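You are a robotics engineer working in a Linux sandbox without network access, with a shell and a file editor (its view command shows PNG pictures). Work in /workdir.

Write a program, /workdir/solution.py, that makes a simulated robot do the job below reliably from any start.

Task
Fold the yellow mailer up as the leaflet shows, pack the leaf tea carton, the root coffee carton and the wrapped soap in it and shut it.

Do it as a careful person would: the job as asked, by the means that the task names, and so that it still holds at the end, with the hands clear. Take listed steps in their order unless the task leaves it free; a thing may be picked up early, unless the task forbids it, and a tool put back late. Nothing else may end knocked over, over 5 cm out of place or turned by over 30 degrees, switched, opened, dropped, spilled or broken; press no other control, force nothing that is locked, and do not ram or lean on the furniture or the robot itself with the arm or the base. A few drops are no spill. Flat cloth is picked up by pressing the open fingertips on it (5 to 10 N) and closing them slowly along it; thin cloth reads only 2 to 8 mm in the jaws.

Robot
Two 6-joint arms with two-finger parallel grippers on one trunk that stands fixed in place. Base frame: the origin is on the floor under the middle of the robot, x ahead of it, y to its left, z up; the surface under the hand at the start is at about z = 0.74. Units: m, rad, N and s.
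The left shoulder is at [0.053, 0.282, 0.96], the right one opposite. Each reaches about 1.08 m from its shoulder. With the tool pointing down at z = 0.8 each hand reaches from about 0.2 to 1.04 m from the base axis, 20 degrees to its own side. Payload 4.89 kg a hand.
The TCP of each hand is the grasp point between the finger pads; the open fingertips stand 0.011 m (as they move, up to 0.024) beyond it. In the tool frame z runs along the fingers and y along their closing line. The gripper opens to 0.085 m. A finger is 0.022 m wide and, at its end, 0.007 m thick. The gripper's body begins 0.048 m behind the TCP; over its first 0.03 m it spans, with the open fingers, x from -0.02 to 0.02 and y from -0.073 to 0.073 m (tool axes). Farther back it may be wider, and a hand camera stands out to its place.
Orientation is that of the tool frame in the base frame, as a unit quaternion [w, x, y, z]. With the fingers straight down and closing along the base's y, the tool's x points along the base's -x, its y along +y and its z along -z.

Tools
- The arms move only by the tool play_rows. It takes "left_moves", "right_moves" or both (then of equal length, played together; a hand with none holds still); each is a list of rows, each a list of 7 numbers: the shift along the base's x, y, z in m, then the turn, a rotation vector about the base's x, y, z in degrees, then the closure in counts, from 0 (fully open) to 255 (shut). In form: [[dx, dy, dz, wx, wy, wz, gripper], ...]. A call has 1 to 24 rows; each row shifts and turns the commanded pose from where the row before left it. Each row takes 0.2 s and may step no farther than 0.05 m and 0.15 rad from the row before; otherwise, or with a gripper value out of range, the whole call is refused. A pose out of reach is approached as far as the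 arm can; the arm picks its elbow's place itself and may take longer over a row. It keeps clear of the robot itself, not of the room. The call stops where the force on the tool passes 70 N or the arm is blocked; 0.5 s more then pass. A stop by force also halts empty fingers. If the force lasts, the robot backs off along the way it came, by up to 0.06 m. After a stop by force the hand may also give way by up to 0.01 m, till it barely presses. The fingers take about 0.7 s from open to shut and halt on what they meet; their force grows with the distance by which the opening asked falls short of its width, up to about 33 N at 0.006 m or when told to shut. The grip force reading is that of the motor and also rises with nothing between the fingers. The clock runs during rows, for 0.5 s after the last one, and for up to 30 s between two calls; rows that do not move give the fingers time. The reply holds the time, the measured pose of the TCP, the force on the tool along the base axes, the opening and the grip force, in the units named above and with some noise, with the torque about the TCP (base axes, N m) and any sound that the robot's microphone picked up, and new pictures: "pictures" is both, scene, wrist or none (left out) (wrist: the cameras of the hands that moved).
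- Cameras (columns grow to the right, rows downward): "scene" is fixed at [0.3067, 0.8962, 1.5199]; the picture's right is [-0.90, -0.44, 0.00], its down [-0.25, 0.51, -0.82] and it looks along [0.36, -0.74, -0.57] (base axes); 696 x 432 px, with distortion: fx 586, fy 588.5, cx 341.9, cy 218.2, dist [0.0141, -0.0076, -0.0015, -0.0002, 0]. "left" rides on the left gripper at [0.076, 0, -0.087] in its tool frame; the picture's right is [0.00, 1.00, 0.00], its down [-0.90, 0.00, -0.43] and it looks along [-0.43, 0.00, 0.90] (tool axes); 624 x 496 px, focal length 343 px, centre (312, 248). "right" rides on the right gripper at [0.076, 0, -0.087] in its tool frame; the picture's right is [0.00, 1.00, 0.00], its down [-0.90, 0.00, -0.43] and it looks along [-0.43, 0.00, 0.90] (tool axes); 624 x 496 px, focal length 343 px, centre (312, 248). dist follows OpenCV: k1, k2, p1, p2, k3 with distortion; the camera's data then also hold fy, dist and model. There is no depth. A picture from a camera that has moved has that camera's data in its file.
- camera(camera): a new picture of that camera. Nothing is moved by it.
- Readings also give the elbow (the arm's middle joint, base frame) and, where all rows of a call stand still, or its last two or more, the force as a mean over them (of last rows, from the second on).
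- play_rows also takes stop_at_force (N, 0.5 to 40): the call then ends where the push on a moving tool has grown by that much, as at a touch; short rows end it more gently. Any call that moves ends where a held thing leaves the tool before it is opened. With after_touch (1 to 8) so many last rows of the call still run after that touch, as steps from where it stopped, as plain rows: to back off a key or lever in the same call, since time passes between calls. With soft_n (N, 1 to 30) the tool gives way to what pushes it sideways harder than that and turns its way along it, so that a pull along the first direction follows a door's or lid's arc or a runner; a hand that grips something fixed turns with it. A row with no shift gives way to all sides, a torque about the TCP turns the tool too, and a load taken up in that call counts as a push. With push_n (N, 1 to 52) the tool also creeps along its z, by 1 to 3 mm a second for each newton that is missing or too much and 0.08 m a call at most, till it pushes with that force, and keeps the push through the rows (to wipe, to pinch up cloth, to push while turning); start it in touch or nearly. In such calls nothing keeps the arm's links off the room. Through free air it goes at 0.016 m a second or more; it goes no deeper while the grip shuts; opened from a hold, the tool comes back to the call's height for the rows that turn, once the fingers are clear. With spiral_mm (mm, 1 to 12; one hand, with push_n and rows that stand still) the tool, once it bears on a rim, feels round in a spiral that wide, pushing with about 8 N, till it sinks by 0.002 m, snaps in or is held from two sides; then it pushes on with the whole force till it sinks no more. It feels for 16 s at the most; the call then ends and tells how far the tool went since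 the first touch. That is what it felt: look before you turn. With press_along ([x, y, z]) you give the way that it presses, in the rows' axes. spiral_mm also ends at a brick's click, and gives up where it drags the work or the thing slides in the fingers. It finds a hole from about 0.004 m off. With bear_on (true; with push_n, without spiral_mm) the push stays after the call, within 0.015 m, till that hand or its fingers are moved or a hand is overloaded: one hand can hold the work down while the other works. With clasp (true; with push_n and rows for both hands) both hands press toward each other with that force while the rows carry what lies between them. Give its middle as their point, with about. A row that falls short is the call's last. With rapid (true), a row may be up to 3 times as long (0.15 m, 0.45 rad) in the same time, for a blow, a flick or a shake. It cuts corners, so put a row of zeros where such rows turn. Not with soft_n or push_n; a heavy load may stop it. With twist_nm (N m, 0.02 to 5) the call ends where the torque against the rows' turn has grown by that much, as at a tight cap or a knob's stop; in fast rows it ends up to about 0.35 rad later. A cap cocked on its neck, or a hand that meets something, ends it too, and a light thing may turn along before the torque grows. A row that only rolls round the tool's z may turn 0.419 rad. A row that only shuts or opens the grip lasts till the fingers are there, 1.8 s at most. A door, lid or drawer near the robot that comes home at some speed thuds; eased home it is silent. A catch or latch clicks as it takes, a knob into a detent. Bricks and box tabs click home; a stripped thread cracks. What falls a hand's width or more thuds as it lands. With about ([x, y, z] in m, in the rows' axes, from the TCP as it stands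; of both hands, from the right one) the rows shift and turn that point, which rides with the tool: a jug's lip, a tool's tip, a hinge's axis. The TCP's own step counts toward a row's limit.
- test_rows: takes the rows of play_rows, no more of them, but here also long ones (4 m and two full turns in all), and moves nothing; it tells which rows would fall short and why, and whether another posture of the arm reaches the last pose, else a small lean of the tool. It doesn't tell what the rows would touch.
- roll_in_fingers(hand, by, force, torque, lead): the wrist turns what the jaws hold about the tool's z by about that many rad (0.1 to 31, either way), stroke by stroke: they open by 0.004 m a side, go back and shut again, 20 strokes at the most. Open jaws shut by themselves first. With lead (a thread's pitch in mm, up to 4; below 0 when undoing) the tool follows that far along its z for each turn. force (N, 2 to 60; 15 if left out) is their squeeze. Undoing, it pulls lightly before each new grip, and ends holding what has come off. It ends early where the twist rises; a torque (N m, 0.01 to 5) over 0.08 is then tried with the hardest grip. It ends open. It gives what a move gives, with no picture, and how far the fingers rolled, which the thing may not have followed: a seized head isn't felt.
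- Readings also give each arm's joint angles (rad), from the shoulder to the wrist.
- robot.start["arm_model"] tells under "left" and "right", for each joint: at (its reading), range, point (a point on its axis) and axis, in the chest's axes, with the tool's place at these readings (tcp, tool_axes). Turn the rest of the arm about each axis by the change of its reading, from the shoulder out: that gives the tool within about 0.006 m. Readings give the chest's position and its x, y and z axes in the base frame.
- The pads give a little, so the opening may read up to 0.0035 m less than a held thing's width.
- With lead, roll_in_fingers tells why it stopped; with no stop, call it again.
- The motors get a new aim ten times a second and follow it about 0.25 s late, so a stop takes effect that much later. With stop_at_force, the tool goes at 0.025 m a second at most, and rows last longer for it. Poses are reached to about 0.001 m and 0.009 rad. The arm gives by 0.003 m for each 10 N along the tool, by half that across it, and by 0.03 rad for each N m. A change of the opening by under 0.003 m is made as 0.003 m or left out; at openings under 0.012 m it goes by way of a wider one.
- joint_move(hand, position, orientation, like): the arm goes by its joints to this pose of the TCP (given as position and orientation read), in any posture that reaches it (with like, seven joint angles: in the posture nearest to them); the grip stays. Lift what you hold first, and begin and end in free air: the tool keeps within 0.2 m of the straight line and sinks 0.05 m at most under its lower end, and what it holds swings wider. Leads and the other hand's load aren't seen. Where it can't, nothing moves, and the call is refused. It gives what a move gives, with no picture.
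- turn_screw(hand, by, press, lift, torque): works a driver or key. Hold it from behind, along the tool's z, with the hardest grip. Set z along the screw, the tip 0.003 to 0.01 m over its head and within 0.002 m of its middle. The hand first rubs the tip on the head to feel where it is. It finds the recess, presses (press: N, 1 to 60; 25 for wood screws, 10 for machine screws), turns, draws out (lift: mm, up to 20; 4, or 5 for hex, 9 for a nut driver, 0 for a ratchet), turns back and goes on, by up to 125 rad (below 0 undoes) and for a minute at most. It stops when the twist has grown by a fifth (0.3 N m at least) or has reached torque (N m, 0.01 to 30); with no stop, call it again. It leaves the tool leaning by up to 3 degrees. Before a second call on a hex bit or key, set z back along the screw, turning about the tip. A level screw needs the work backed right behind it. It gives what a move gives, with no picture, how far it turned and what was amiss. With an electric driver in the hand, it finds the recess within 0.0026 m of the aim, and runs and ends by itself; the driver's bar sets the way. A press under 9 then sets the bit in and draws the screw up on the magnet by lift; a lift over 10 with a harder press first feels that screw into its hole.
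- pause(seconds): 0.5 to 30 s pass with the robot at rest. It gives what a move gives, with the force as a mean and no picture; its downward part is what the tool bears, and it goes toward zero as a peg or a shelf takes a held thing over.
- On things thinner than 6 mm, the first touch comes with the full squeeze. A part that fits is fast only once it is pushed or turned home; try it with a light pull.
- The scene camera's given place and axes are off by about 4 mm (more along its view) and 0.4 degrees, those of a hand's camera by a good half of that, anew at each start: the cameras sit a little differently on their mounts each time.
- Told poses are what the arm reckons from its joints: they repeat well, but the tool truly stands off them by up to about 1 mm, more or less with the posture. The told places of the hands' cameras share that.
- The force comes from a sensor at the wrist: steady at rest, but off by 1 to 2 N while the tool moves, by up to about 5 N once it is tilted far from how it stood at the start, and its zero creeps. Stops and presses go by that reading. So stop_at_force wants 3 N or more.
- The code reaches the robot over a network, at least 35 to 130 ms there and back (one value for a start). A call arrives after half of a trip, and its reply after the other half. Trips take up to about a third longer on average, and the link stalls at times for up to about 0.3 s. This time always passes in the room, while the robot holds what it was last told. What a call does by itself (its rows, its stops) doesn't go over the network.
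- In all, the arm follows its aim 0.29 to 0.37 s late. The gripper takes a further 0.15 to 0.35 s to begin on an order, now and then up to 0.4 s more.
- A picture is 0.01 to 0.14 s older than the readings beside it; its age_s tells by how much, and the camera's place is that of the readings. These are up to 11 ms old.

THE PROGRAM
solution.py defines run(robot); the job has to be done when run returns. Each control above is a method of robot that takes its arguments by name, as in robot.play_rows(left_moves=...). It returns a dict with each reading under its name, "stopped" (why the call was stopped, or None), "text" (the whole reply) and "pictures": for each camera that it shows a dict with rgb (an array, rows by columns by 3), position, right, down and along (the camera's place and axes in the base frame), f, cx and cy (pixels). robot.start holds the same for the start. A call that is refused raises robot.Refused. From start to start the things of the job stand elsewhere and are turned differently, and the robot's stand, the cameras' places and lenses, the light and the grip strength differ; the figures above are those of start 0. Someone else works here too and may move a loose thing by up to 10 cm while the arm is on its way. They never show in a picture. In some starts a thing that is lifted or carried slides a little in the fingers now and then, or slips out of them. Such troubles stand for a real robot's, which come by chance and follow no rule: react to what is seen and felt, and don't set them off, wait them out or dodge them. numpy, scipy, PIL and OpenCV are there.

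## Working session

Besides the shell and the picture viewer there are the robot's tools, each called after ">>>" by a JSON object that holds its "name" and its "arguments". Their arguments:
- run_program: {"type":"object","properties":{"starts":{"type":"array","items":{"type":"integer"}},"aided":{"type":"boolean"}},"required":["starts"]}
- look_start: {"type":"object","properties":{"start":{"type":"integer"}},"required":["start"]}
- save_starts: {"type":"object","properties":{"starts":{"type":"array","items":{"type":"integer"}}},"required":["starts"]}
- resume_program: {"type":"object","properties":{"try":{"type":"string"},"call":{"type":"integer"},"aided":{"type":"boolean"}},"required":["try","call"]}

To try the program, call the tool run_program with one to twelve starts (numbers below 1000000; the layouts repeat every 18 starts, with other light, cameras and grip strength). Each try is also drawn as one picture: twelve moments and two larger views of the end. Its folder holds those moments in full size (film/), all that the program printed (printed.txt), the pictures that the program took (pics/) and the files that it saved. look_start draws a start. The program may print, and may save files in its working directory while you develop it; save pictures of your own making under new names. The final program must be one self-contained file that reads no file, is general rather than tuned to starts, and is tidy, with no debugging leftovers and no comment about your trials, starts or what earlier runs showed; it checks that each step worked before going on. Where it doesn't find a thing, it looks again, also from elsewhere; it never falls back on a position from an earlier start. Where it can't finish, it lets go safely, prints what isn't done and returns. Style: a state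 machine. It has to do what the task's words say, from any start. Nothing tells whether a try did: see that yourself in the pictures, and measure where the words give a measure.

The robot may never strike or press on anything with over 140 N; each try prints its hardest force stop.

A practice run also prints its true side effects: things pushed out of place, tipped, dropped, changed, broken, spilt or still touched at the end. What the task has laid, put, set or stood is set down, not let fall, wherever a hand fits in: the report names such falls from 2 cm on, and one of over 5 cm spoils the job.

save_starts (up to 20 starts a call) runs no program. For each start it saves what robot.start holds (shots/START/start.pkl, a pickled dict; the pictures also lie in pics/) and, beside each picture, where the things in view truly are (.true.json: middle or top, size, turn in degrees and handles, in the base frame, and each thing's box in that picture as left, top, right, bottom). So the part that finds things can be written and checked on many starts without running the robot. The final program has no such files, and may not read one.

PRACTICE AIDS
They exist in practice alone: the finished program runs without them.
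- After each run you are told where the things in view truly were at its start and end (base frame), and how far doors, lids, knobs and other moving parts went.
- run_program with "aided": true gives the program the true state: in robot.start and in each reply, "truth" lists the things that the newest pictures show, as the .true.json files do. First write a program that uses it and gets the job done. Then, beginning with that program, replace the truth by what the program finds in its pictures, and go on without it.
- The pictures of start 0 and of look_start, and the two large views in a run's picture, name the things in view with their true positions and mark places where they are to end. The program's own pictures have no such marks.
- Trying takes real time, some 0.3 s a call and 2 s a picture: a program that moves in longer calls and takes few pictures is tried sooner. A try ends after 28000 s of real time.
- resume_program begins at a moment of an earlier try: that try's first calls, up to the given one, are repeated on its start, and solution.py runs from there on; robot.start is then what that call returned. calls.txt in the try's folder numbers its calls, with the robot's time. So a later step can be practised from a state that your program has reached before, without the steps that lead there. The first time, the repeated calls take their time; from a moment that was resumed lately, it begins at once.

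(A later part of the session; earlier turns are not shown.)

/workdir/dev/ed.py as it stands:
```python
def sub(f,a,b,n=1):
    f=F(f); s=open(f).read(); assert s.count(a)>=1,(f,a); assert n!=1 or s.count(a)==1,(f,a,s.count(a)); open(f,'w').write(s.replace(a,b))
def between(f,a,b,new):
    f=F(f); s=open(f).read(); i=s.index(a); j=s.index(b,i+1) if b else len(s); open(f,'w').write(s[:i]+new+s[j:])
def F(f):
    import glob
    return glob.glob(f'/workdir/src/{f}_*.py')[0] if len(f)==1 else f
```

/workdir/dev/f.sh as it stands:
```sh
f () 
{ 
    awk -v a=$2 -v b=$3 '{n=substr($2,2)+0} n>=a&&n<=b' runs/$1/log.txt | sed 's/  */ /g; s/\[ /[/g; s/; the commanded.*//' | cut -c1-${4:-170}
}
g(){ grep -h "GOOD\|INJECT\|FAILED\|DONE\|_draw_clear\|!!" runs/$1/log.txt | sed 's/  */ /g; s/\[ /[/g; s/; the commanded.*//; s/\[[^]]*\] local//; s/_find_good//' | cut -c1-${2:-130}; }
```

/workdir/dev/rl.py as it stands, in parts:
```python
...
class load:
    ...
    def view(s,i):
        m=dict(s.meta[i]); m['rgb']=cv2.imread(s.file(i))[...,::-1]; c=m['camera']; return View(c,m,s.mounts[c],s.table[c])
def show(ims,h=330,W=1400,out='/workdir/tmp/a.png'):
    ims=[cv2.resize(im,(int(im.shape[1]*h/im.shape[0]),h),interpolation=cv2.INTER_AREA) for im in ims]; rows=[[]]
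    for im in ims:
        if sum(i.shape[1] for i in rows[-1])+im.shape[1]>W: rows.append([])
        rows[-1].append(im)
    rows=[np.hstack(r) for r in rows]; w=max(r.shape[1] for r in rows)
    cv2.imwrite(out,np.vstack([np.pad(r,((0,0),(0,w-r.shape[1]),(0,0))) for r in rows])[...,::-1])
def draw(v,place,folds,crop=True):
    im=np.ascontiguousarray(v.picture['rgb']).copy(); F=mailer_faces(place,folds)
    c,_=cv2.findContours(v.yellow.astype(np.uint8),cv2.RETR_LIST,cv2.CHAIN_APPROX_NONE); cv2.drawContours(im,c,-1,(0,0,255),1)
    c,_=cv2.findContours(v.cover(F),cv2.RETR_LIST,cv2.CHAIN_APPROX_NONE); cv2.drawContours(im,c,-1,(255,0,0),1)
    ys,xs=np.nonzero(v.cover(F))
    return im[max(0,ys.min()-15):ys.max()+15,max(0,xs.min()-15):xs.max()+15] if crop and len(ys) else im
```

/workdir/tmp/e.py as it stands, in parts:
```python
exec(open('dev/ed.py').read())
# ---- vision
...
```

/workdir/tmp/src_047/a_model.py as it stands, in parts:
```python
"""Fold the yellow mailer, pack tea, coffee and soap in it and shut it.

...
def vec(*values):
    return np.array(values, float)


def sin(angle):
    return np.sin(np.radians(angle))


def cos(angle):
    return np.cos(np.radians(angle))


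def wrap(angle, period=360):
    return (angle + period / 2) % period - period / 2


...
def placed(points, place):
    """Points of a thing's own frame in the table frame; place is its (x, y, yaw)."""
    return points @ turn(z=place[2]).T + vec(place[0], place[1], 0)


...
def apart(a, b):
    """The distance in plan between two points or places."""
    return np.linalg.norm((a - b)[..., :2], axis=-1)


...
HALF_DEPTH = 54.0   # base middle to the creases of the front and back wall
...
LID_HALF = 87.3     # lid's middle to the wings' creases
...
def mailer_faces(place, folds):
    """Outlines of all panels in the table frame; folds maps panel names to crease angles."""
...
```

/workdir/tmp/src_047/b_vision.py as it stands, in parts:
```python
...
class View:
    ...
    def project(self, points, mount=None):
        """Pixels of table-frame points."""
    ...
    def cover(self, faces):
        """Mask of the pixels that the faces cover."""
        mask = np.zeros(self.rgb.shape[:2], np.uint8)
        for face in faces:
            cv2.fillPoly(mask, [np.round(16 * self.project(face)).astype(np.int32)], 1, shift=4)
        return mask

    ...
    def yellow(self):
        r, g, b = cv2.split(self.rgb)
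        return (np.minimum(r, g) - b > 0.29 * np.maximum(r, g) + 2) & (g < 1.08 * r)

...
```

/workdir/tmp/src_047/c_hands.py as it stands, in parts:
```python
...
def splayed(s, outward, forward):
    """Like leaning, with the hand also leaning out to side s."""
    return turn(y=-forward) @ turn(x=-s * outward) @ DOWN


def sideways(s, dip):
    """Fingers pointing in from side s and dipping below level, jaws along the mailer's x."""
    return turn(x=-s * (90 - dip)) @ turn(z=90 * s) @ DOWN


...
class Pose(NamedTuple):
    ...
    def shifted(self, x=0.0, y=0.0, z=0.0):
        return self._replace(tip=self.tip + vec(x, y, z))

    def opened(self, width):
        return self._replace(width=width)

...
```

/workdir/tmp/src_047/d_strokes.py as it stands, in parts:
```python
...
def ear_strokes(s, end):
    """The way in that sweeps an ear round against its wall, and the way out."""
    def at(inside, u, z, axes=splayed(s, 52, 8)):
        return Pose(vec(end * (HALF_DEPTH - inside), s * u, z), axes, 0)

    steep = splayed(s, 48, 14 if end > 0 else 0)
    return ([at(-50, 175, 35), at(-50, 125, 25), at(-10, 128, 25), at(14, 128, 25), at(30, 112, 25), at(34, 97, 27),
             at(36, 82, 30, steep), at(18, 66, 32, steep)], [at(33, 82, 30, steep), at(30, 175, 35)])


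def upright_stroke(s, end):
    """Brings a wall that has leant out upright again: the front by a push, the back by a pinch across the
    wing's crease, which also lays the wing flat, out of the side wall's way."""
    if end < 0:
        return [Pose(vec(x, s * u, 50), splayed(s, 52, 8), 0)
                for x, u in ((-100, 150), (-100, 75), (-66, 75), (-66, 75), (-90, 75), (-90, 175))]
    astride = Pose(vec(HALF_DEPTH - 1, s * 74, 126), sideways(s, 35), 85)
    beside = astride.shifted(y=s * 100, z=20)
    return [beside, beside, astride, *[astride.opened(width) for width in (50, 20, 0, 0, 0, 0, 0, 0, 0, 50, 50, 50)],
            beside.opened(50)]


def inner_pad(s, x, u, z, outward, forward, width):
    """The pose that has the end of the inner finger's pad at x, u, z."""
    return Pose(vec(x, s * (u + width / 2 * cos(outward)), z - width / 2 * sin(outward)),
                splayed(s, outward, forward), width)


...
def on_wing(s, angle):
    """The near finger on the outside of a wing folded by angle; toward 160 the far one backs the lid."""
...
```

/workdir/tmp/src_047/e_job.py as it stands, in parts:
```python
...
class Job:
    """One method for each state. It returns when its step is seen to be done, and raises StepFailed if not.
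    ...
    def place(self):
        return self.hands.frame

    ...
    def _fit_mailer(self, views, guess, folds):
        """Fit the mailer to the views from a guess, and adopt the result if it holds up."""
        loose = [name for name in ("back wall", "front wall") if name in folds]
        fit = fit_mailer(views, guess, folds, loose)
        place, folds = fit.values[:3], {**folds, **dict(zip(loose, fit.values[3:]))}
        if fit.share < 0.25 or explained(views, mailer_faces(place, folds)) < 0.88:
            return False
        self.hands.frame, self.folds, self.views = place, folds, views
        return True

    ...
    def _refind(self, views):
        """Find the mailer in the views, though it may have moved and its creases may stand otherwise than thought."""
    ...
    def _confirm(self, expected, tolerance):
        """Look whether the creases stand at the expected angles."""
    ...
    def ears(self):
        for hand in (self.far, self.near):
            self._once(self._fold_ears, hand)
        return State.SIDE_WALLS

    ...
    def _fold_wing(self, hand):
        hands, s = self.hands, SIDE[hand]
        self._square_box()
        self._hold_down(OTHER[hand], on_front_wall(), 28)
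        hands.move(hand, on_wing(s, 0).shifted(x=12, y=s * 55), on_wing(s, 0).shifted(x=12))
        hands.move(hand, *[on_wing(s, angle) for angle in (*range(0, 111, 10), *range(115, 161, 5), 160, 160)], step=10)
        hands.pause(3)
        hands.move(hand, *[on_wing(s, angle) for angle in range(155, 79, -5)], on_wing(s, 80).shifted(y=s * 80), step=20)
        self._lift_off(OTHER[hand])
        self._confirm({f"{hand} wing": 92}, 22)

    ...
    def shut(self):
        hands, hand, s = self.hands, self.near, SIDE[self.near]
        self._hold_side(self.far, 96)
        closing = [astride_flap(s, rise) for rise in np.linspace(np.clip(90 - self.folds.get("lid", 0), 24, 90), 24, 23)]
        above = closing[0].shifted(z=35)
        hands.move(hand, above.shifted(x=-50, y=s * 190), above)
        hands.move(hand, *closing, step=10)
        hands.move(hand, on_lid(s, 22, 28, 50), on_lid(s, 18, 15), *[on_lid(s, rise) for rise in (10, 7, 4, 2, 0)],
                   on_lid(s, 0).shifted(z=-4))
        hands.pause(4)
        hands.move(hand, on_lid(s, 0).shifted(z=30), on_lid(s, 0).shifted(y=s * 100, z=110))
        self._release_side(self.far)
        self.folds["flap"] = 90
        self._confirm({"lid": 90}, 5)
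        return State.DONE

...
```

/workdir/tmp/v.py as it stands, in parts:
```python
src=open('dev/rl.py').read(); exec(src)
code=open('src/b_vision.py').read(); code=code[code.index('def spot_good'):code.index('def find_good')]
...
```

```bash
cd /workdir && . dev/f.sh; f 047_start42 236 311 175 | grep -v "_press" | cut -d' ' -f2- | grep -v "FOLD left\|FOLD lid\|FOLD flap"
```

```text
#236 FIT side_walls/_once/_side_wall/_confirm/_observe [672.8 221.9 -1.3] err [0.5 -0.1 -0.4] share 0.75 moved [2. 0.4 -0.1] back wall=87(None) front wall=88(None)
#237 mv _slide:929 L[-15. 37. 116.] F[1.4 0.4 -1. ] w0.0 g31.4 R[-16.2 -184.6 117.5] F[-1.2 -1.5 0.8] w0.0 g31.4
#240 FIT side_walls/_once/_side_wall/_slide/_track [672.4 222.8 -1.3] err [0.4 0.8 -0.2] share 0.65 moved [-0.4 0.9 -0. ] back wall=87(87.9) front wall=98(87.9)
#246 mv _slide:937 L[4.2 36.5 4.7] F[3.9 1.8 8.1] w0.0 g28.8 R[5.5 -183.7 5.6] F[-5.6 -2.6 11.1] w0.0 g28.8
#249 FIT side_walls/_once/_side_wall/_slide/_track [671.7 221.9 -1. ] err [-0.3 -0.5 -0.4] share 0.58 moved [1. -0.8 -1. ] back wall=87(88.0) front wall=104(87.9)
#250 mv _slide:937 L[3.6 37.5 4.7] F[4.4 0.5 7.8] w0.0 g28.9 R[7.2 -182.4 5.5] F[-7.1 -2.4 12.8] w0.0 g29.4
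#253 FIT side_walls/_once/_side_wall/_slide/_track [670.8 222.1 -0.3] err [-0.2 -0.1 -0.3] share 0.60 moved [0.1 0.2 -0.4] back wall=87(88.0) front wall=99(87.9)
#254 mv _lift_off:892 L[-40.3 220.7 150.9] F[0.9 0.5 -1.3] w0.0 g31.6 R[-40.6 -219.5 151.3] F[-0.5 -1.4 0.2] w0.0 g31.6
#255 mv _observe:838 L[-1.3 230.6 160.4] F[0.1 1.4 -2.7] w84.8 R[0.7 -229.4 161.3] F[-0.8 -3. -1.9] w85.2
#258 FIT side_walls/_once/_side_wall/_slide/_observe [670.6 222.5 0.1] err [0.6 0.2 -0.4] share 0.76 moved [-0.2 0.5 0.4] back wall=87(None) front wall=88(None)
#259 mv _hold_down:881 L[-14.7 36.4 115.8] F[1.2 1.1 -1.8] w0.0 g28.1
#262 FIT side_walls/_once/_side_wall/_pin_base/_hold_down/_track [670.3 223.1 0.2] err [0.4 0.6 -0.3] share 0.74 moved [-0.3 0.5 0.1] back wall=87(88.0) front wall=88(87.
#269 FIT side_walls/_once/_side_wall/_pin_base/_hold_down/_check_hold/_track [670.1 222.6 0.3] err [0.2 0.2 -0.2] share 0.70 moved [-0.2 -0.5 0. ] back wall=87(88.0) fron
#270 mv _side_wall:1370 R[-83.5 -201.5 -10.8] F[-1.1 -3.7 -0.6] w0.0 g29.3
#271 mv _side_wall:1370 R[-11. -138.9 87.2] F[-1.5 -6.2 -4. ] w60.8
#272 mv _side_wall:1370 R[-11.2 -130.1 90.6] F[-1.3 -5. -1.7] w60.8
#273 mv _side_wall:1371 R[-9.4 -83.4 32.8] F[-5.8 4.4 27.9] w40.0 g23.8
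#274 mv _pinch_wall:1394 R[-9.3 -86.5 32.2] F[1. 18.7 20.2] w40.0 g23.4
#275 mv _pinch_wall:1396 R[-9.8 -87.4 33.5] F[1.6 15.1 21.8] w38.8 g27.3
#276 mv _pinch_wall:1394 R[-9.7 -87.5 33.2] F[1.5 14. 22.7] w39.2 g28.5
#277 mv _pinch_wall:1396 R[-9.8 -87.8 33.8] F[0.8 13.6 23.2] w38.4 g26.5
#278 mv _pinch_wall:1394 R[-9.7 -87.8 33.6] F[-0.2 13.7 22.7] w38.8 g26.4
#279 mv _pinch_wall:1396 R[-9.7 -88. 33.7] F[-0.1 11.8 21.4] w38.4 g25.5
#279 FAILED SIDE_WALLS the right inner wall is wedged
#280 mv let_go:1485 L[-10.9 44.8 180.6] F[0.7 0.3 -1.4] w20.0
#281 mv let_go:1488 L[2.2 260.1 281.4] F[1. 0.2 -1.9] w85.2
#282 mv let_go:1485 R[-23. -95. 126.2] F[-0.2 -0.5 -0.2] w19.6 !!stopped in row 9 (right hand): the held thing left the tool
#283 mv let_go:1485 L[0.5 260.5 280.6] F[1.1 -0.6 -1.7] w84.8 R[-22.2 -95.3 180.2] F[-0. -0.6 0.5] w19.6
#284 mv let_go:1488 R[-1. -260.3 279.9] F[-0. -0.2 0.6] w84.8
#285 mv _observe:838 L[-0. 230.9 160.4] F[0.2 1.8 -2.6] w84.8 R[-1. -230.1 160.5] F[-0.5 -3. -1.6] w84.8
#288 FIT take_stock/_observe [667.7 227.3 1.2] err [0.7 -0. -0.5] share 0.74 moved [-2.4 4.7 1. ] back wall=88(None) front wall=88(None)
#288 FOLD front wall 88 true None
#288 FOLD back wall 88 true None
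#288 FOLD right front ear 90 true 88.8
#288 FOLD right back ear 88 true None
#288 FOLD right wing 74 true 80.0
#288 FOLD right outer wall 66 true 66.0
#288 FOLD right wall top 58 true 67.2
#288 FOLD right inner wall 60 true 39.4
#289 mv _hold_down:881 L[-16.1 36.7 115.9] F[0.6 0.7 -1.4] w0.0 g28.9
#292 FIT side_walls/_once/_side_wall/_pin_base/_hold_down/_track [667.2 228. 1.3] err [0.3 0.6 -0.4] share 0.91 moved [-0.5 0.7 0.1] back wall=88(87.6) front wall=88(88.0
#299 FIT side_walls/_once/_side_wall/_pin_base/_hold_down/_check_hold/_track [666.8 227.4 1.4] err [-0.1 0. -0.3] share 0.87 moved [-0.4 -0.6 0. ] back wall=88(87.7) fron
#300 mv _side_wall:1370 R[-14.1 -187.4 108.4] F[-0.8 -3. -1. ] w74.0
#301 mv _side_wall:1370 R[-9.8 -76.3 48.6] F[0.2 -1.3 1.2] w47.2
#302 mv _side_wall:1371 R[-8.5 -86.3 26.9] F[-6.2 -2. 23.5] w26.8 g2.1
#303 mv _pinch_wall:1394 R[-9.5 -95.2 12.3] F[1. 1.9 -7.2] w9.2 g39.0
#304 mv _side_wall:1375 R[-17.6 -95.7 77.9] F[-0.7 -0.5 -0.1] w0.0 g30.3
#305 mv _side_wall:1379 R[-17.5 -93.6 65.5] F[-4.3 -2.1 13.6] w0.0 g29.5 !!heard: click, click
#306 mv _side_wall:1380 R[-39.2 -220.3 151.4] F[-0.3 -0.4 0.1] w0.0 g30.9
#307 mv _lift_off:892 L[-41.7 220.8 150.4] F[1.4 0.8 -1.8] w0.0 g29.5
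#308 mv _observe:838 L[4.4 231. 160.3] F[-0.6 1.7 -2.5] w85.2 R[-4.3 -229.6 160.4] F[-0.3 -3.4 -2. ] w84.8
#311 FIT side_walls/_once/_side_wall/_confirm/_observe [667.8 227.8 1.3] err [0.8 0.4 -0.5] share 0.93 moved [0.9 0.3 -0.1] back wall=89(None) front wall=89(None)
#311 FOLD right outer wall 88 true 89.6
#311 DONE SIDE_WALLS resume at 308 LBE=90 LIW=98 LOW=90 LWT=81 LW=9 RBE=90 RFE=90 RIW=96 ROW=90 RWT=84 RW=62
```

```bash
cd /workdir && for d in runs/047_start*; do echo -n "${d##*start} "; grep -h "DONE EARS" $d/log.txt | cut -d' ' -f8-; grep -h "_side_wall:1371\|_pinch_wall" $d/log.txt | sed 's/  */ /g; s/\[ /[/g; s/mv //; s/_side_wall:1371/roll/; s/_pinch_wall:139/p/' | cut -d' ' -f3- | head -5 | cut -c1-70| paste -sd'|' ; done; ls runs/047_start42/film
```

```text
36 LBE=84 LFE=96 RBE=84 RW=9
roll R[-11.5 -88.3 15.3] F[-0.2 3.3 2.1] w28.0|p4 R[-11.3 -95.3 12.2] F[1.8 5. -9.2] w9.6 g14.7|roll L[-10.8 87.3 15. ] F[0. -0.9 0.8] w28.4 !!stopped in row 20 (left|roll L[-10.7 87.5 14.8] F[-1.6 -1.2 1.3] w28.0 R[5. -35.3 4.5] F[-9.1 |p4 L[-10.2 96.9 12.9] F[1.5 3.6 -9.2] w9.2 g25.9
37 LBE=88 LFE=91 LW=9 RBE=90
roll L[-12. 88.6 13. ] F[0.2 3.1 0.7] w27.5 g2.9|p4 L[-12.5 97.3 11.5] F[1.2 8. -7.3] w9.1 g22.1|roll R[-11.7 -87. 14.6] F[0.7 4.2 3.8] w28.5 g2.8|p4 R[-11.6 -95.7 12.5] F[2.2 -2.4 -7.6] w9.1 g27.4
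38 LBE=86 LW=8 RBE=82 RFE=92
roll L[-11.1 86.5 15.4] F[-0.2 -3.6 3.6] w28.8 g2.1|p4 L[-11.5 94.1 14.2] F[1.7 -1. -6.8] w9.2 g26.5|roll R[-8.3 -88. 16.2] F[0. 2.9 3.2] w28.4|p4 R[-8.5 -95.2 14.6] F[1.4 5.9 -1.8] w9.2 g31.1
39 LBE=86 RBE=86 RFE=89 RW=10
roll R[-10.3 -88.8 14.4] F[-1.5 5.2 4.6] w29.3 g2.3|p4 R[-9.6 -96.9 12.8] F[2. 1.3 -6.1] w9.6 g16.3|roll L[-10.8 86.6 14.1] F[-0.5 -0.5 2. ] w28.3 !!stopped in row 20 (le|roll L[-10.3 87.9 13.9] F[-0.2 -2.3 2.1] w28.3 R[5.8 -38. 4.6] F[-2.4 |p4 L[-9.9 97.3 12.3] F[3.6 4.7 -7.7] w9.2 g19.2
40 LBE=87 LFE=88 LW=8 RBE=88 RFE=91
roll L[-10.5 87.2 15.8] F[-1.1 -1.6 2.3] w27.6|p4 L[-9.7 95.3 13.3] F[-6.2 -0.3 12.7] w9.2 g41.9 !!stopped in row 10 |p4 L[-9.9 95.5 13.2] F[0.9 3. -3.7] w9.2 g41.1 R[6. -35. 5.5] F[-5.6 -|roll R[-9.6 -87. 14.3] F[-0.5 3. 3.6] w27.6|p4 R[-8.9 -96. 12.2] F[-1.2 -1.2 -7.5] w9.2 g24.6
41 LBE=88 LFE=90 LW=8 RFE=95
roll L[-12.4 87. 14.4] F[1. -2.8 3.3] w28.9|p4 L[-12.6 95.4 12.7] F[3. -0.7 -7.2] w9.1 g21.4|roll R[-10.1 -86.9 14.7] F[-0.6 2.1 1.1] w28.9|p4 R[-9.5 -94.2 13.6] F[0.5 0.9 -7.8] w9.1 g28.8
42 LBE=87 LFE=90 LW=9 RBE=79 RFE=97 RW=13
roll L[-10.1 87.6 14.7] F[1.1 -3.1 0.9] w28.4|p4 L[-9.3 96. 13.6] F[0.4 1.8 -9.2] w9.2 g28.6|roll R[-9.4 -83.4 32.8] F[-5.8 4.4 27.9] w40.0 g23.8|p4 R[-9.3 -86.5 32.2] F[1. 18.7 20.2] w40.0 g23.4|p6 R[-9.8 -87.4 33.5] F[1.6 15.1 21.8] w38.8 g27.3
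43 LBE=84 LFE=94 RBE=85 RFE=92 RW=9
roll R[-10.8 -87.2 13.6] F[-0.1 0.4 1.9] w27.6 !!stopped in row 20 (ri|roll L[4.5 34. 3.9] F[-3.2 4.3 24.1] w0.0 g13.0 R[-10. -87.4 14.1] F[0|p4 R[-10.2 -96.3 12.4] F[2.2 -2.6 -9.3] w9.1 g22.8|roll L[-9.5 87.6 13.3] F[0.9 -1.9 1.5] w27.6|p4 L[-9.2 95.8 11.3] F[1.8 2. -8.4] w9.1 g22.7
44 LBE=87 LFE=91 LW=9 RBE=86 RFE=94
roll L[-11.1 88.3 16.3] F[0.1 4.3 5.6] w27.3 g3.6|p4 L[-11.2 97.1 13.2] F[-0.7 7.8 -5.8] w9.1 g22.1|roll R[-10.5 -86.5 14. ] F[-0.6 0.7 0.5] w28.3 !!stopped in row 20 (ri|roll L[4.7 35.1 4.4] F[-8.6 1.5 28.2] w0.0 g21.6 R[-10.5 -87.2 14.8] F|p4 R[-10.7 -96.2 12.7] F[2.1 -1.2 -7.7] w9.1 g20.3
45 LBE=87 LFE=90 LW=10 RBE=89 RW=-1
roll L[-9. 87. 13.6] F[-0.4 -1.1 0.8] w28.5 !!stopped in row 20 (left |roll L[-10.1 87.5 14. ] F[0.4 -2.1 -0.1] w28.0 R[8. -33.7 4.8] F[-1.4 |p4 L[-10.9 96.2 12.5] F[-0.6 3.8 -8. ] w9.1 g29.4|roll R[-9.8 -86.7 14.4] F[-0.5 5.9 4.7] w29.6 g2.9|p4 R[-10. -95.7 10.2] F[1.8 5.3 -8.6] w9.1 g30.5
46 LBE=85 LFE=92 LW=9 RFE=88
roll L[-9.7 88. 14.1] F[0.5 -2.7 1.9] w28.1|p4 L[-9.2 95.3 12.4] F[2.5 -1.1 -8.8] w9.2 g35.0|roll R[-9.7 -86.9 15.7] F[1.6 3.8 3.7] w28.1 g2.6|p4 R[-10.4 -94.2 13.9] F[0.9 3.6 -3.8] w9.2 g29.7
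47 LBE=87 LFE=91 LW=10 RBE=86 RFE=92
roll L[-10.6 88.4 15.3] F[0.4 -0. 0.1] w28.0 !!stopped in row 20 (left|roll L[-10.2 88.5 14.8] F[-0.2 0.3 1.7] w28.0 g2.6 R[6.1 -32.1 4.4] F[|p4 L[-10. 97.8 12.6] F[1.7 4.5 -8.2] w9.7 g21.6|roll R[-8.6 -86.4 14.7] F[-1.3 5.2 4.1] w27.2 g2.9|p4 R[-8.7 -95.1 12.5] F[0.4 1.7 -1. ] w9.2 g27.0
00_0s.png
01_60s.png
02_128s.png
03_206s.png
04_328s.png
05_397s.png
06_483s.png
07_547s.png
08_634s.png
09_685s.png
10_722s.png
11_760s.png
```

```bash
cd /workdir && python3 - <<'E'
exec(open('dev/rl.py').read())
R=load('47_42')
F=[f for f in R.fits if f[0]=='fit']
k=[i for i,f in enumerate(F) if f[1].startswith('take_stock')][0]
ims=[]
for f in (F[k-1],F[k]):
    T={}
    for i in f[2]:
        v=R.view(i); im=v.picture['rgb']; ys,xs=np.nonzero(v.yellow)
        if v.camera=='scene':
            c=v.project(vec(670,222,60)).astype(int); im=im[max(0,c[1]-130):c[1]+110,max(0,c[0]-150):c[0]+150]
        ims.append(im)
        for t in v.picture['truth']: T[t['name'].replace('yellow mailer ','')]=t.get('now')
    print(f[1],{a:b for a,b in T.items() if b is not None and 'left' not in a})
show(ims,h=360)
E
```

```text
side_walls/_once/_side_wall/_pin_base/_hold_down/_check_hold/_track {'back wall': 88.0, 'front wall': 87.9, 'lid': -1.2, 'right front ear': 96.8, 'right back ear': 79.3}
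take_stock/_observe {'right wall top': 67.2, 'right lid wing': 80.0, 'right inner wall': 39.4, 'right outer wall': 66.0, 'right front ear': 88.8}
```

View /workdir/tmp/a.png

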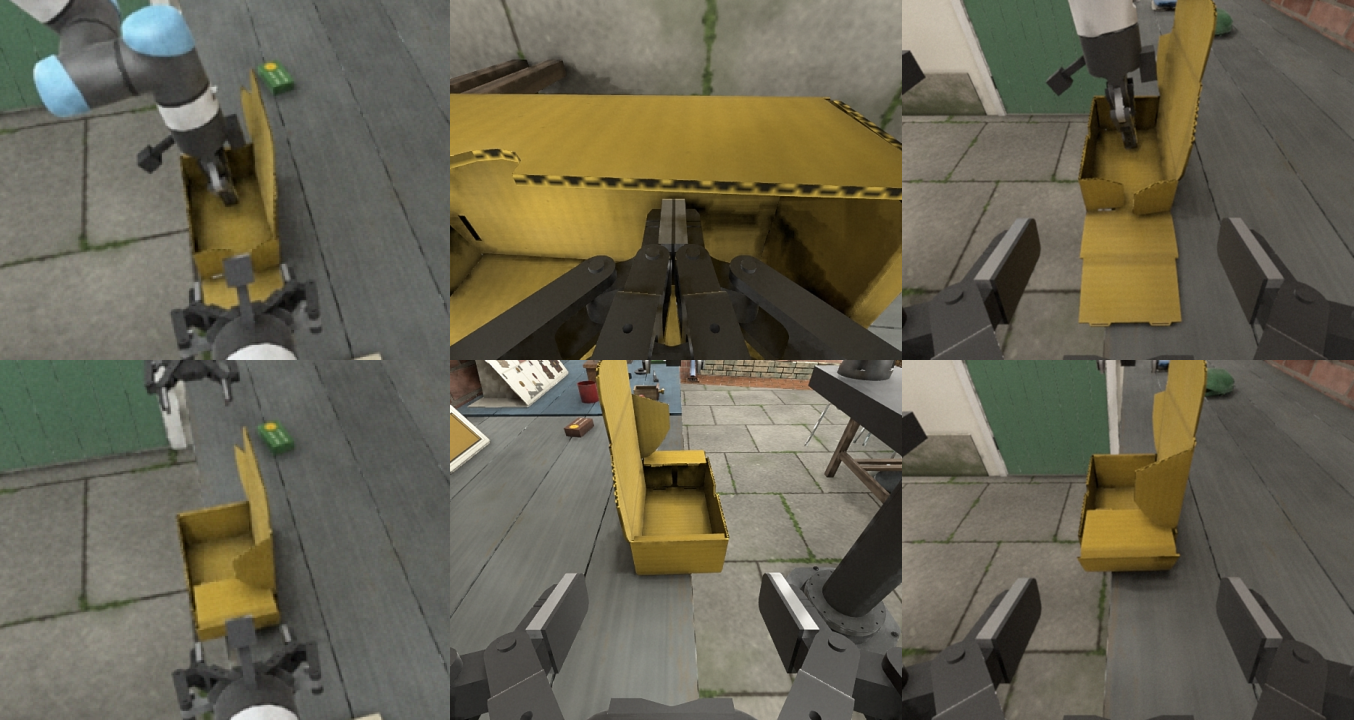

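```bash
cd /workdir
grep -h "FOLD lid" runs/04[017]*/log.txt | awk '$5>60{print $5}' | sort | uniq -c; . dev/f.sh; grep -B3 "FAILED" runs/047_start40/log.txt runs/047_start41/log.txt -h| sed 's/  */ /g; s/\[ /[/g' | cut -c1-200 | head -16; grep -h "EXPLAINED" runs/047*/log.txt | awk '{print $4}' | sort | paste -sd' '; grep -h " FIT " runs/047*/log.txt | grep -o "share [0-9.]*" | sort | head -20 | paste -sd' '
```

```text
     15 84
      1 86
     16 90
184s #135 mv _press:871 L[4.9 184.4 5.3] F[-2.3 1.3 10.6] w0.0 g31.5 R[4.9 -184.9 6.5] F[-1.8 -0.7 10.7] w0.0 g31.5
185s #136 mv _slide:937 L[-30.2 184.7 5.5] F[4.7 0.6 10.3] w0.0 g32.1 R[-34.9 -184.4 6.4] F[5.1 0.2 10.6] w0.0 g32.2
185s #139 FIT ears/_once/_fold_ears/_slide/_track [625. 115.1 0.7] err [-1. 0.1 0.7] share 0.22 moved [4.1 0.5 0.6] back wall=84(84.0) front wall=72(None)
185s #139 FAILED EARS the mailer is not where it was
--
334s #214 mv _press:871 L[5.2 184.2 5.2] F[-1.6 0.7 11.2] w0.0 g31.6 R[5.2 -184.3 6.3] F[-2.1 -1.1 10.3] w0.0 g32.2
335s #215 mv _slide:937 L[1. 184.6 5.4] F[4.4 -0.2 10.6] w0.0 g31.8 R[1.4 -183.8 6.7] F[3.6 0.7 10.2] w0.0 g31.7
335s #218 FIT side_walls/_once/_side_wall/_slide/_track [622.7 114.9 -0.1] err [-0.1 0.3 0.2] share 0.23 moved [1.7 0.8 -0.2] back wall=86(87.1) front wall=72(None)
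335s #218 FAILED SIDE_WALLS the mailer is not where it was
--
264s #177 FIT ears/_once/_fold_ears/_confirm/_observe [623.8 -6.4 2.3] err [0.8 -0.4 -0. ] share 0.75 moved [2. 0.6 2.6] back wall=90(None) front wall=80(None)
264s #177 FOLD right front ear 88 true 95.3
264s #177 FOLD right back ear -30 true None
264s #177 FAILED EARS the right back ear stands at -30 degrees
--
630s #378 mv _grip:1076 R[144. -286. 11.9] F[1.2 -1.1 0.4] w57.6
0.644 0.765 0.885 0.921 0.926 0.933 0.933 0.937
share 0.22 share 0.23 share 0.25 share 0.30 share 0.31 share 0.32 share 0.34 share 0.39 share 0.39 share 0.40 share 0.42 share 0.42 share 0.43 share 0.43 share 0.44 share 0.44 share 0.44 share 0.45 share 0.46 share 0.47
```

```bash
cd /workdir && python3 - <<'E'
exec(open('dev/rl.py').read())
ims=[]
R=load('47_41'); f=[f for f in R.fits if f[0]=='fold' and f[5]=='right back ear'][0]
V=[R.view(i) for i in f[2]]
ims+=[draw(v,f[3],{**f[4],'right back ear':-30}) for v in V]
R=load('47_43'); f=[f for f in R.fits if f[0]=='fold' and f[5]=='lid'][0]
V=[R.view(i) for i in f[2]]; print(f[4])
ims+=[draw(v,f[3],{**f[4],'lid':90}) for v in V]
for a in range(70,100,2):
    F=mailer_faces(f[3],{**f[4],'lid':a}); print(a,[int(np.sum(v.yellow[v.cover(F)>0]-0.35)) for v in V],end='; ')
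show(ims,h=300)
E
```

```text
{'back wall': np.float64(90.93719086942154), 'front wall': np.float64(88.12939036788659), 'left front ear': 90, 'left back ear': 90, 'right front ear': 90, 'right back ear': 90, 'right outer wall': 90, 'right wall top': 90.0, 'right inner wall': 90.0, 'left outer wall': 90, 'left wall top': 90.0, 'left inner wall': 90.0, 'left wing': 82, 'right wing': 92, 'flap': 90, 'lid': 90}
70 [3494, 11926, 11590]; 72 [3515, 11978, 11688]; 74 [3540, 12022, 11786]; 76 [3560, 12056, 11829]; 78 [3586, 12093, 11866]; 80 [3610, 12126, 11902]; 82 [3634, 12153, 11929]; 84 [3646, 12155, 11949]; 86 [3643, 12142, 11934]; 88 [3643, 12142, 11934]; 90 [3643, 12142, 11934]; 92 [3643, 12142, 11934]; 94 [3643, 12142, 11934]; 96 [3643, 12142, 11934]; 98 [3643, 12142, 11934]; 
```

View /workdir/tmp/a.png

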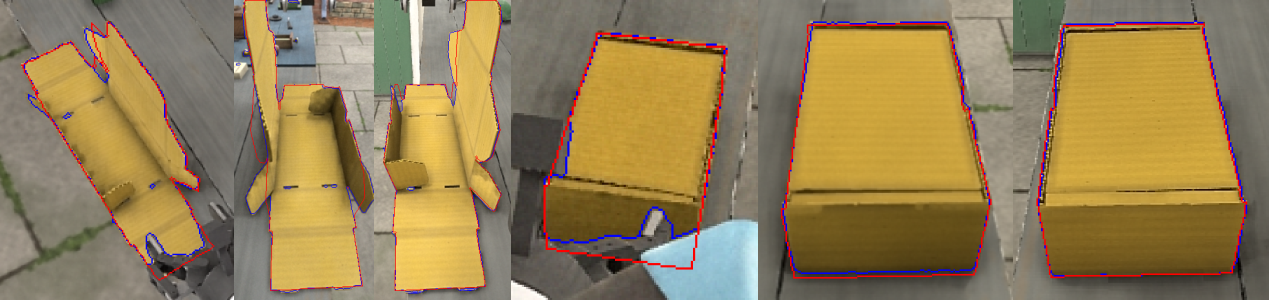

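```bash
cd /workdir && . dev/f.sh; grep -h "DONE FRONT" runs/047*/log.txt | cut -d' ' -f8-; f 047_start41 152 175 150 | grep -v _press | cut -d' ' -f2-; echo; f 047_start42 140 172 150 | grep  "_fold_ears:\|check_hold" | cut -d' ' -f2-
```

```text
LBE=-20 LFE=-14 RBE=-20 RFE=-14 RW=19
LBE=-26 LFE=-17 LW=15 RBE=-26 RFE=-17
LBE=-24 LFE=-13 LW=14 RBE=-24 RFE=-13
LBE=-18 LFE=-20 RBE=-18 RFE=-20 RW=18
LBE=-21 LFE=-16 LW=15 RBE=-21 RFE=-16
LBE=-30 LFE=-16 LW=15 RBE=-30 RFE=-16
LBE=-20 LFE=-14 LW=19 RBE=-20 RFE=-14
LBE=-18 LFE=-15 RBE=-18 RFE=-15 RW=19
LBE=-30 LFE=-18 LW=15 RBE=-30 RFE=-18
LBE=-20 LFE=-24 LW=19 RBE=-20 RFE=-24
LBE=-28 LFE=-12 LW=16 RBE=-28 RFE=-12
LBE=-30 LFE=-15 LW=16 RBE=-30 RFE=-15
#153 FIT ears/_once/_fold_ears/_pin_base/_hold_down/_track [621.8 -7.3 -0.3] err [1.7 -1. -0.5] share 0.67 moved [0.6 -0.2 -0.2] back wall=87(86.
#160 FIT ears/_once/_fold_ears/_pin_base/_hold_down/_check_hold/_track [621.8 -7. -0.3] err [1.7 -0.7 -0.6] share 0.73 moved [0. 0.3 -0. ] back w
#161 mv _fold_ears:1345 R[-110.7 -189.2 71.7] F[1.7 -3.9 0.4] w0.0 g21.8
#162 mv _fold_ears:1348 R[-104.8 -123.8 26.7] F[0.8 -3.9 0.7] w0.0 g22.1
#163 mv _fold_ears:1349 R[-36.5 -64.7 33.9] F[2.3 -4.2 0.8] w0.0 g21.8
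#164 mv _fold_ears:1350 L[5.2 37.2 5.1] F[1. 4.3 21.2] w0.0 g18.4 R[-36.5 -64.8 33.8] F[2. -3.9 0.9] w0.0 g22.4
#165 mv _fold_ears:1351 R[-91. -153.5 51.7] F[1.7 -3.1 0.3] w0.0 g22.5
#166 mv _fold_ears:1351 R[-90.8 -173.8 51.1] F[1.2 -3.5 0.1] w0.0 g22.1
#167 mv _fold_ears:1348 R[103.8 -123.8 26.9] F[2.3 -5.5 0.2] w0.0 g21.7
#168 mv _fold_ears:1349 R[34.8 -64.6 33.3] F[1.5 -3.8 0.3] w0.0 g22.2
#169 mv _fold_ears:1350 L[4.9 37. 5.1] F[0.1 5.9 21.3] w0.0 g17.4 R[34.9 -64.9 33.5] F[1.3 -3.5 0.3] w0.0 g21.7
#170 mv _fold_ears:1351 R[52.5 -113.1 135.2] F[1.1 -3.8 0.2] w84.7
#171 mv _fold_ears:1351 R[51.8 -172.3 146.6] F[1.1 -3.5 0.3] w49.2
#172 mv _fold_ears:1352 R[-0.3 -229.2 161.5] F[1.4 -3.7 0.9] w85.1
#173 mv _lift_off:892 L[-42.8 220.6 149.4] F[0.3 -0.3 0. ] w0.0 g22.0
#174 mv _observe:838 L[-3. 230.9 159.7] F[1.1 1.4 -1.2] w85.1 R[1.1 -228.6 160.7] F[1.2 -3.7 0.5] w85.1

#143 FIT ears/_once/_fold_ears/_pin_base/_hold_down/_check_hold/_track [670.5 218. 0.2] err [0.5 1.1 0.2] share 0.62 moved [-0.4 0.2 0.1] back wa
#144 mv _fold_ears:1345 R[-110. -189.7 71.2] F[-1.1 -3.1 -1.4] w0.0 g29.1
#145 mv _fold_ears:1348 R[-103.9 -124.8 26.4] F[-0.6 -2.4 -1.1] w0.0 g28.7
#146 mv _fold_ears:1349 R[-35.7 -66. 33.1] F[0.3 -2.7 -1.2] w0.0 g28.5
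#147 mv _fold_ears:1350 L[7.6 37.5 4.2] F[2.1 3.9 20. ] w0.0 g28.6 R[-35.8 -66.1 33.5] F[0.3 -2. -1.4] w0.0 g28.2
#148 mv _fold_ears:1351 R[-90.5 -154.9 51.6] F[-0.6 -2.8 -1.7] w0.0 g29.0
#149 mv _fold_ears:1351 R[-89.8 -174.9 51.1] F[-0.9 -2.8 -1.1] w0.0 g29.3
#150 mv _fold_ears:1348 R[104.4 -125.5 26.5] F[-0.8 -3.5 -1.4] w0.0 g29.3
#151 mv _fold_ears:1349 R[36. -66.3 33.8] F[-1.4 -4.2 -1.3] w0.0 g29.1
#152 mv _fold_ears:1350 L[7.3 37.2 4.2] F[0.7 4. 20.2] w0.0 g29.2 R[36. -66.1 34. ] F[-1.2 -4.2 -1.8] w0.0 g28.7
#153 mv _fold_ears:1351 R[55.5 -118.3 140. ] F[1.7 -13.2 6.3] w86.0
#154 mv _fold_ears:1351 R[52.3 -173.3 147.6] F[-0.6 -2.3 -1.6] w49.6
#155 mv _fold_ears:1352 R[0.3 -229.8 161.5] F[-0.1 -3.2 -1.5] w84.8
```

```bash
cd /workdir
python3 - <<'E'
exec(open('dev/ed.py').read())
sub('d','''    return ([at(-50, 175, 35), at(-50, 125, 25), at(-10, 128, 25), at(14, 128, 25), at(30, 112, 25), at(34, 97, 27),
             at(36, 82, 30, steep), at(18, 66, 32, steep)], [at(33, 82, 30, steep), at(30, 175, 35)])
''','''    way_in = [at(-54, 175, 35), at(-54, 116, 22), at(-38, 116, 22), at(-23, 124, 22), at(-8, 128, 23), at(14, 128, 25),
              at(30, 112, 25), at(34, 97, 27), at(36, 82, 30, steep), at(18, 66, 32, steep)]
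    return way_in, [at(33, 82, 30, steep), at(30, 175, 35)]
''')
between('d','def upright_stroke(s, end):','def inner_pad','''def upright_stroke(s, end):
    """Brings a wall that has leant out upright again: the front by a push, the back by a pinch on the lid's wing,
    which also bends the wing back, out of the side wall's way."""
    if end < 0:
        return [Pose(vec(x, s * u, 50), splayed(s, 52, 8), 0)
                for x, u in ((-100, 150), (-100, 75), (-66, 75), (-66, 75), (-90, 75), (-90, 175))]
    astride = Pose(vec(0, s * 9, 120), sideways(s, 35), 85).placed(vec(HALF_DEPTH - 1, s * LID_HALF, -s * 22))
    way_in = [astride.shifted(x, s * u) for x, u in ((0, 100), (32, 100), (32, 40), (-8, 40), (-8, 0))]
    return [*way_in, *[astride.opened(width) for width in (50, 20, 0, 0, 0, 0, 0, 0, 0, 60, 60, 60)],
            astride.shifted(10, s * 80, 20).opened(60)]


''')
sub('e','on_wing(s, 0).shifted(x=12, y=s * 55), on_wing(s, 0).shifted(x=12))','on_wing(s, 0).shifted(x=22, y=s * 55), on_wing(s, 0).shifted(x=22))')
sub('e','self._confirm({"lid": 90}, 5)','self._confirm({"lid": 90}, 7)')
sub('e','fit.share < 0.25','fit.share < 0.12')
E
python3 dev/fake.py 0 1 2 3 4 5 6 7 8 9 10 11 12 13 14 15 16 17
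cat > dev/t_move.py <<'E'
# pretend the mailer was moved: does _fit_mailer reject / _refind recover?
exec(open('/workdir/dev/rl.py').read())
from multiprocessing import Pool
class H: pass
def one(name):
    cv2.setNumThreads(1); R=load(name); rng=np.random.default_rng(1); out=[]
    for f in [f for f in R.fits if f[0]=='fit' and not np.isnan(f[6][0])][::3]:
        V=[R.view(i) for i in f[2]]; a=rng.uniform(0,360); d=rng.uniform(15,100); g=f[6]+vec(d*cos(a),d*sin(a),rng.uniform(-15,15))
        j=Job.__new__(Job); j.hands=H(); j.hands.frame=g; j.folds=dict(f[4]); j.locked={'base'}
        ok=j._fit_mailer(V,g,j.folds); kind='track'
        if 'observe' in f[1] and not ok: ok=j._refind(V); kind='refind'
        e=apart(j.place,f[6]); out.append((kind,bool(ok),bool(e<4 and abs(wrap(j.place[2]-f[6][2]))<2)))
        if ok!=out[-1][2] or kind=='refind' and not ok: print(name,f[1],kind,ok,round(d),(j.place-f[6]).round(1),flush=True)
    return out
import collections
with Pool(6) as p: print(collections.Counter(sum(p.map(one,sys.argv[1:]),[])))
E
nproc; time OMP_NUM_THREADS=1 python3 dev/t_move.py 47_36 47_38 47_40 47_42 47_44 47_46
```

```text
0 560; 1 561; 2 585; 3 556; 4 561; 5 569; 6 565; 7 572; 8 561; 9 564; 10 563; 11 596; 12 557; 13 578; 14 568; 15 565; 16 559; 17 575; 2
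47_40 back_wall/_track track True 50 [ 17.1 -37.5   4.3]
47_44 back_wall/_track track True 50 [  2.1 -12.4  -0.6]
47_46 back_wall/_track track True 50 [ 0.9 -8.3 -0.9]
47_42 ears/_once/_fold_ears/_confirm/_observe track True 37 [5.5 1.4 1.4]
47_36 ears/_once/_fold_ears/_slide/_track track True 26 [-22.2   4.6  -5.8]
47_40 take_stock/_observe track True 37 [10.5 12.9  3.5]
47_38 side_walls/_once/_side_wall/_slide/_track track True 29 [10.8 18.   7.4]
47_46 side_walls/_once/_side_wall/_pin_base/_hold_down/_check_hold/_track track True 25 [-17.3  -2.8   6.8]
47_46 pack/_square_box/_observe track True 67 [ 13.2 -32.5   3.1]
47_38 wings/_once/_fold_wing/_hold_down/_track track True 37 [-11.3  -1.3   8.3]
47_44 wings/_once/_fold_wing/_hold_down/_check_hold/_track track True 37 [-13.2  -4.4   9.5]
47_38 shut/_hold_side/_track track True 31 [  9.4 -17.    0.3]
Counter({('track', False, False): 58, ('refind', True, True): 24, ('track', True, True): 17, ('track', True, False): 12})
real	0m15.848s
user	0m30.294s
sys	0m0.527s
```

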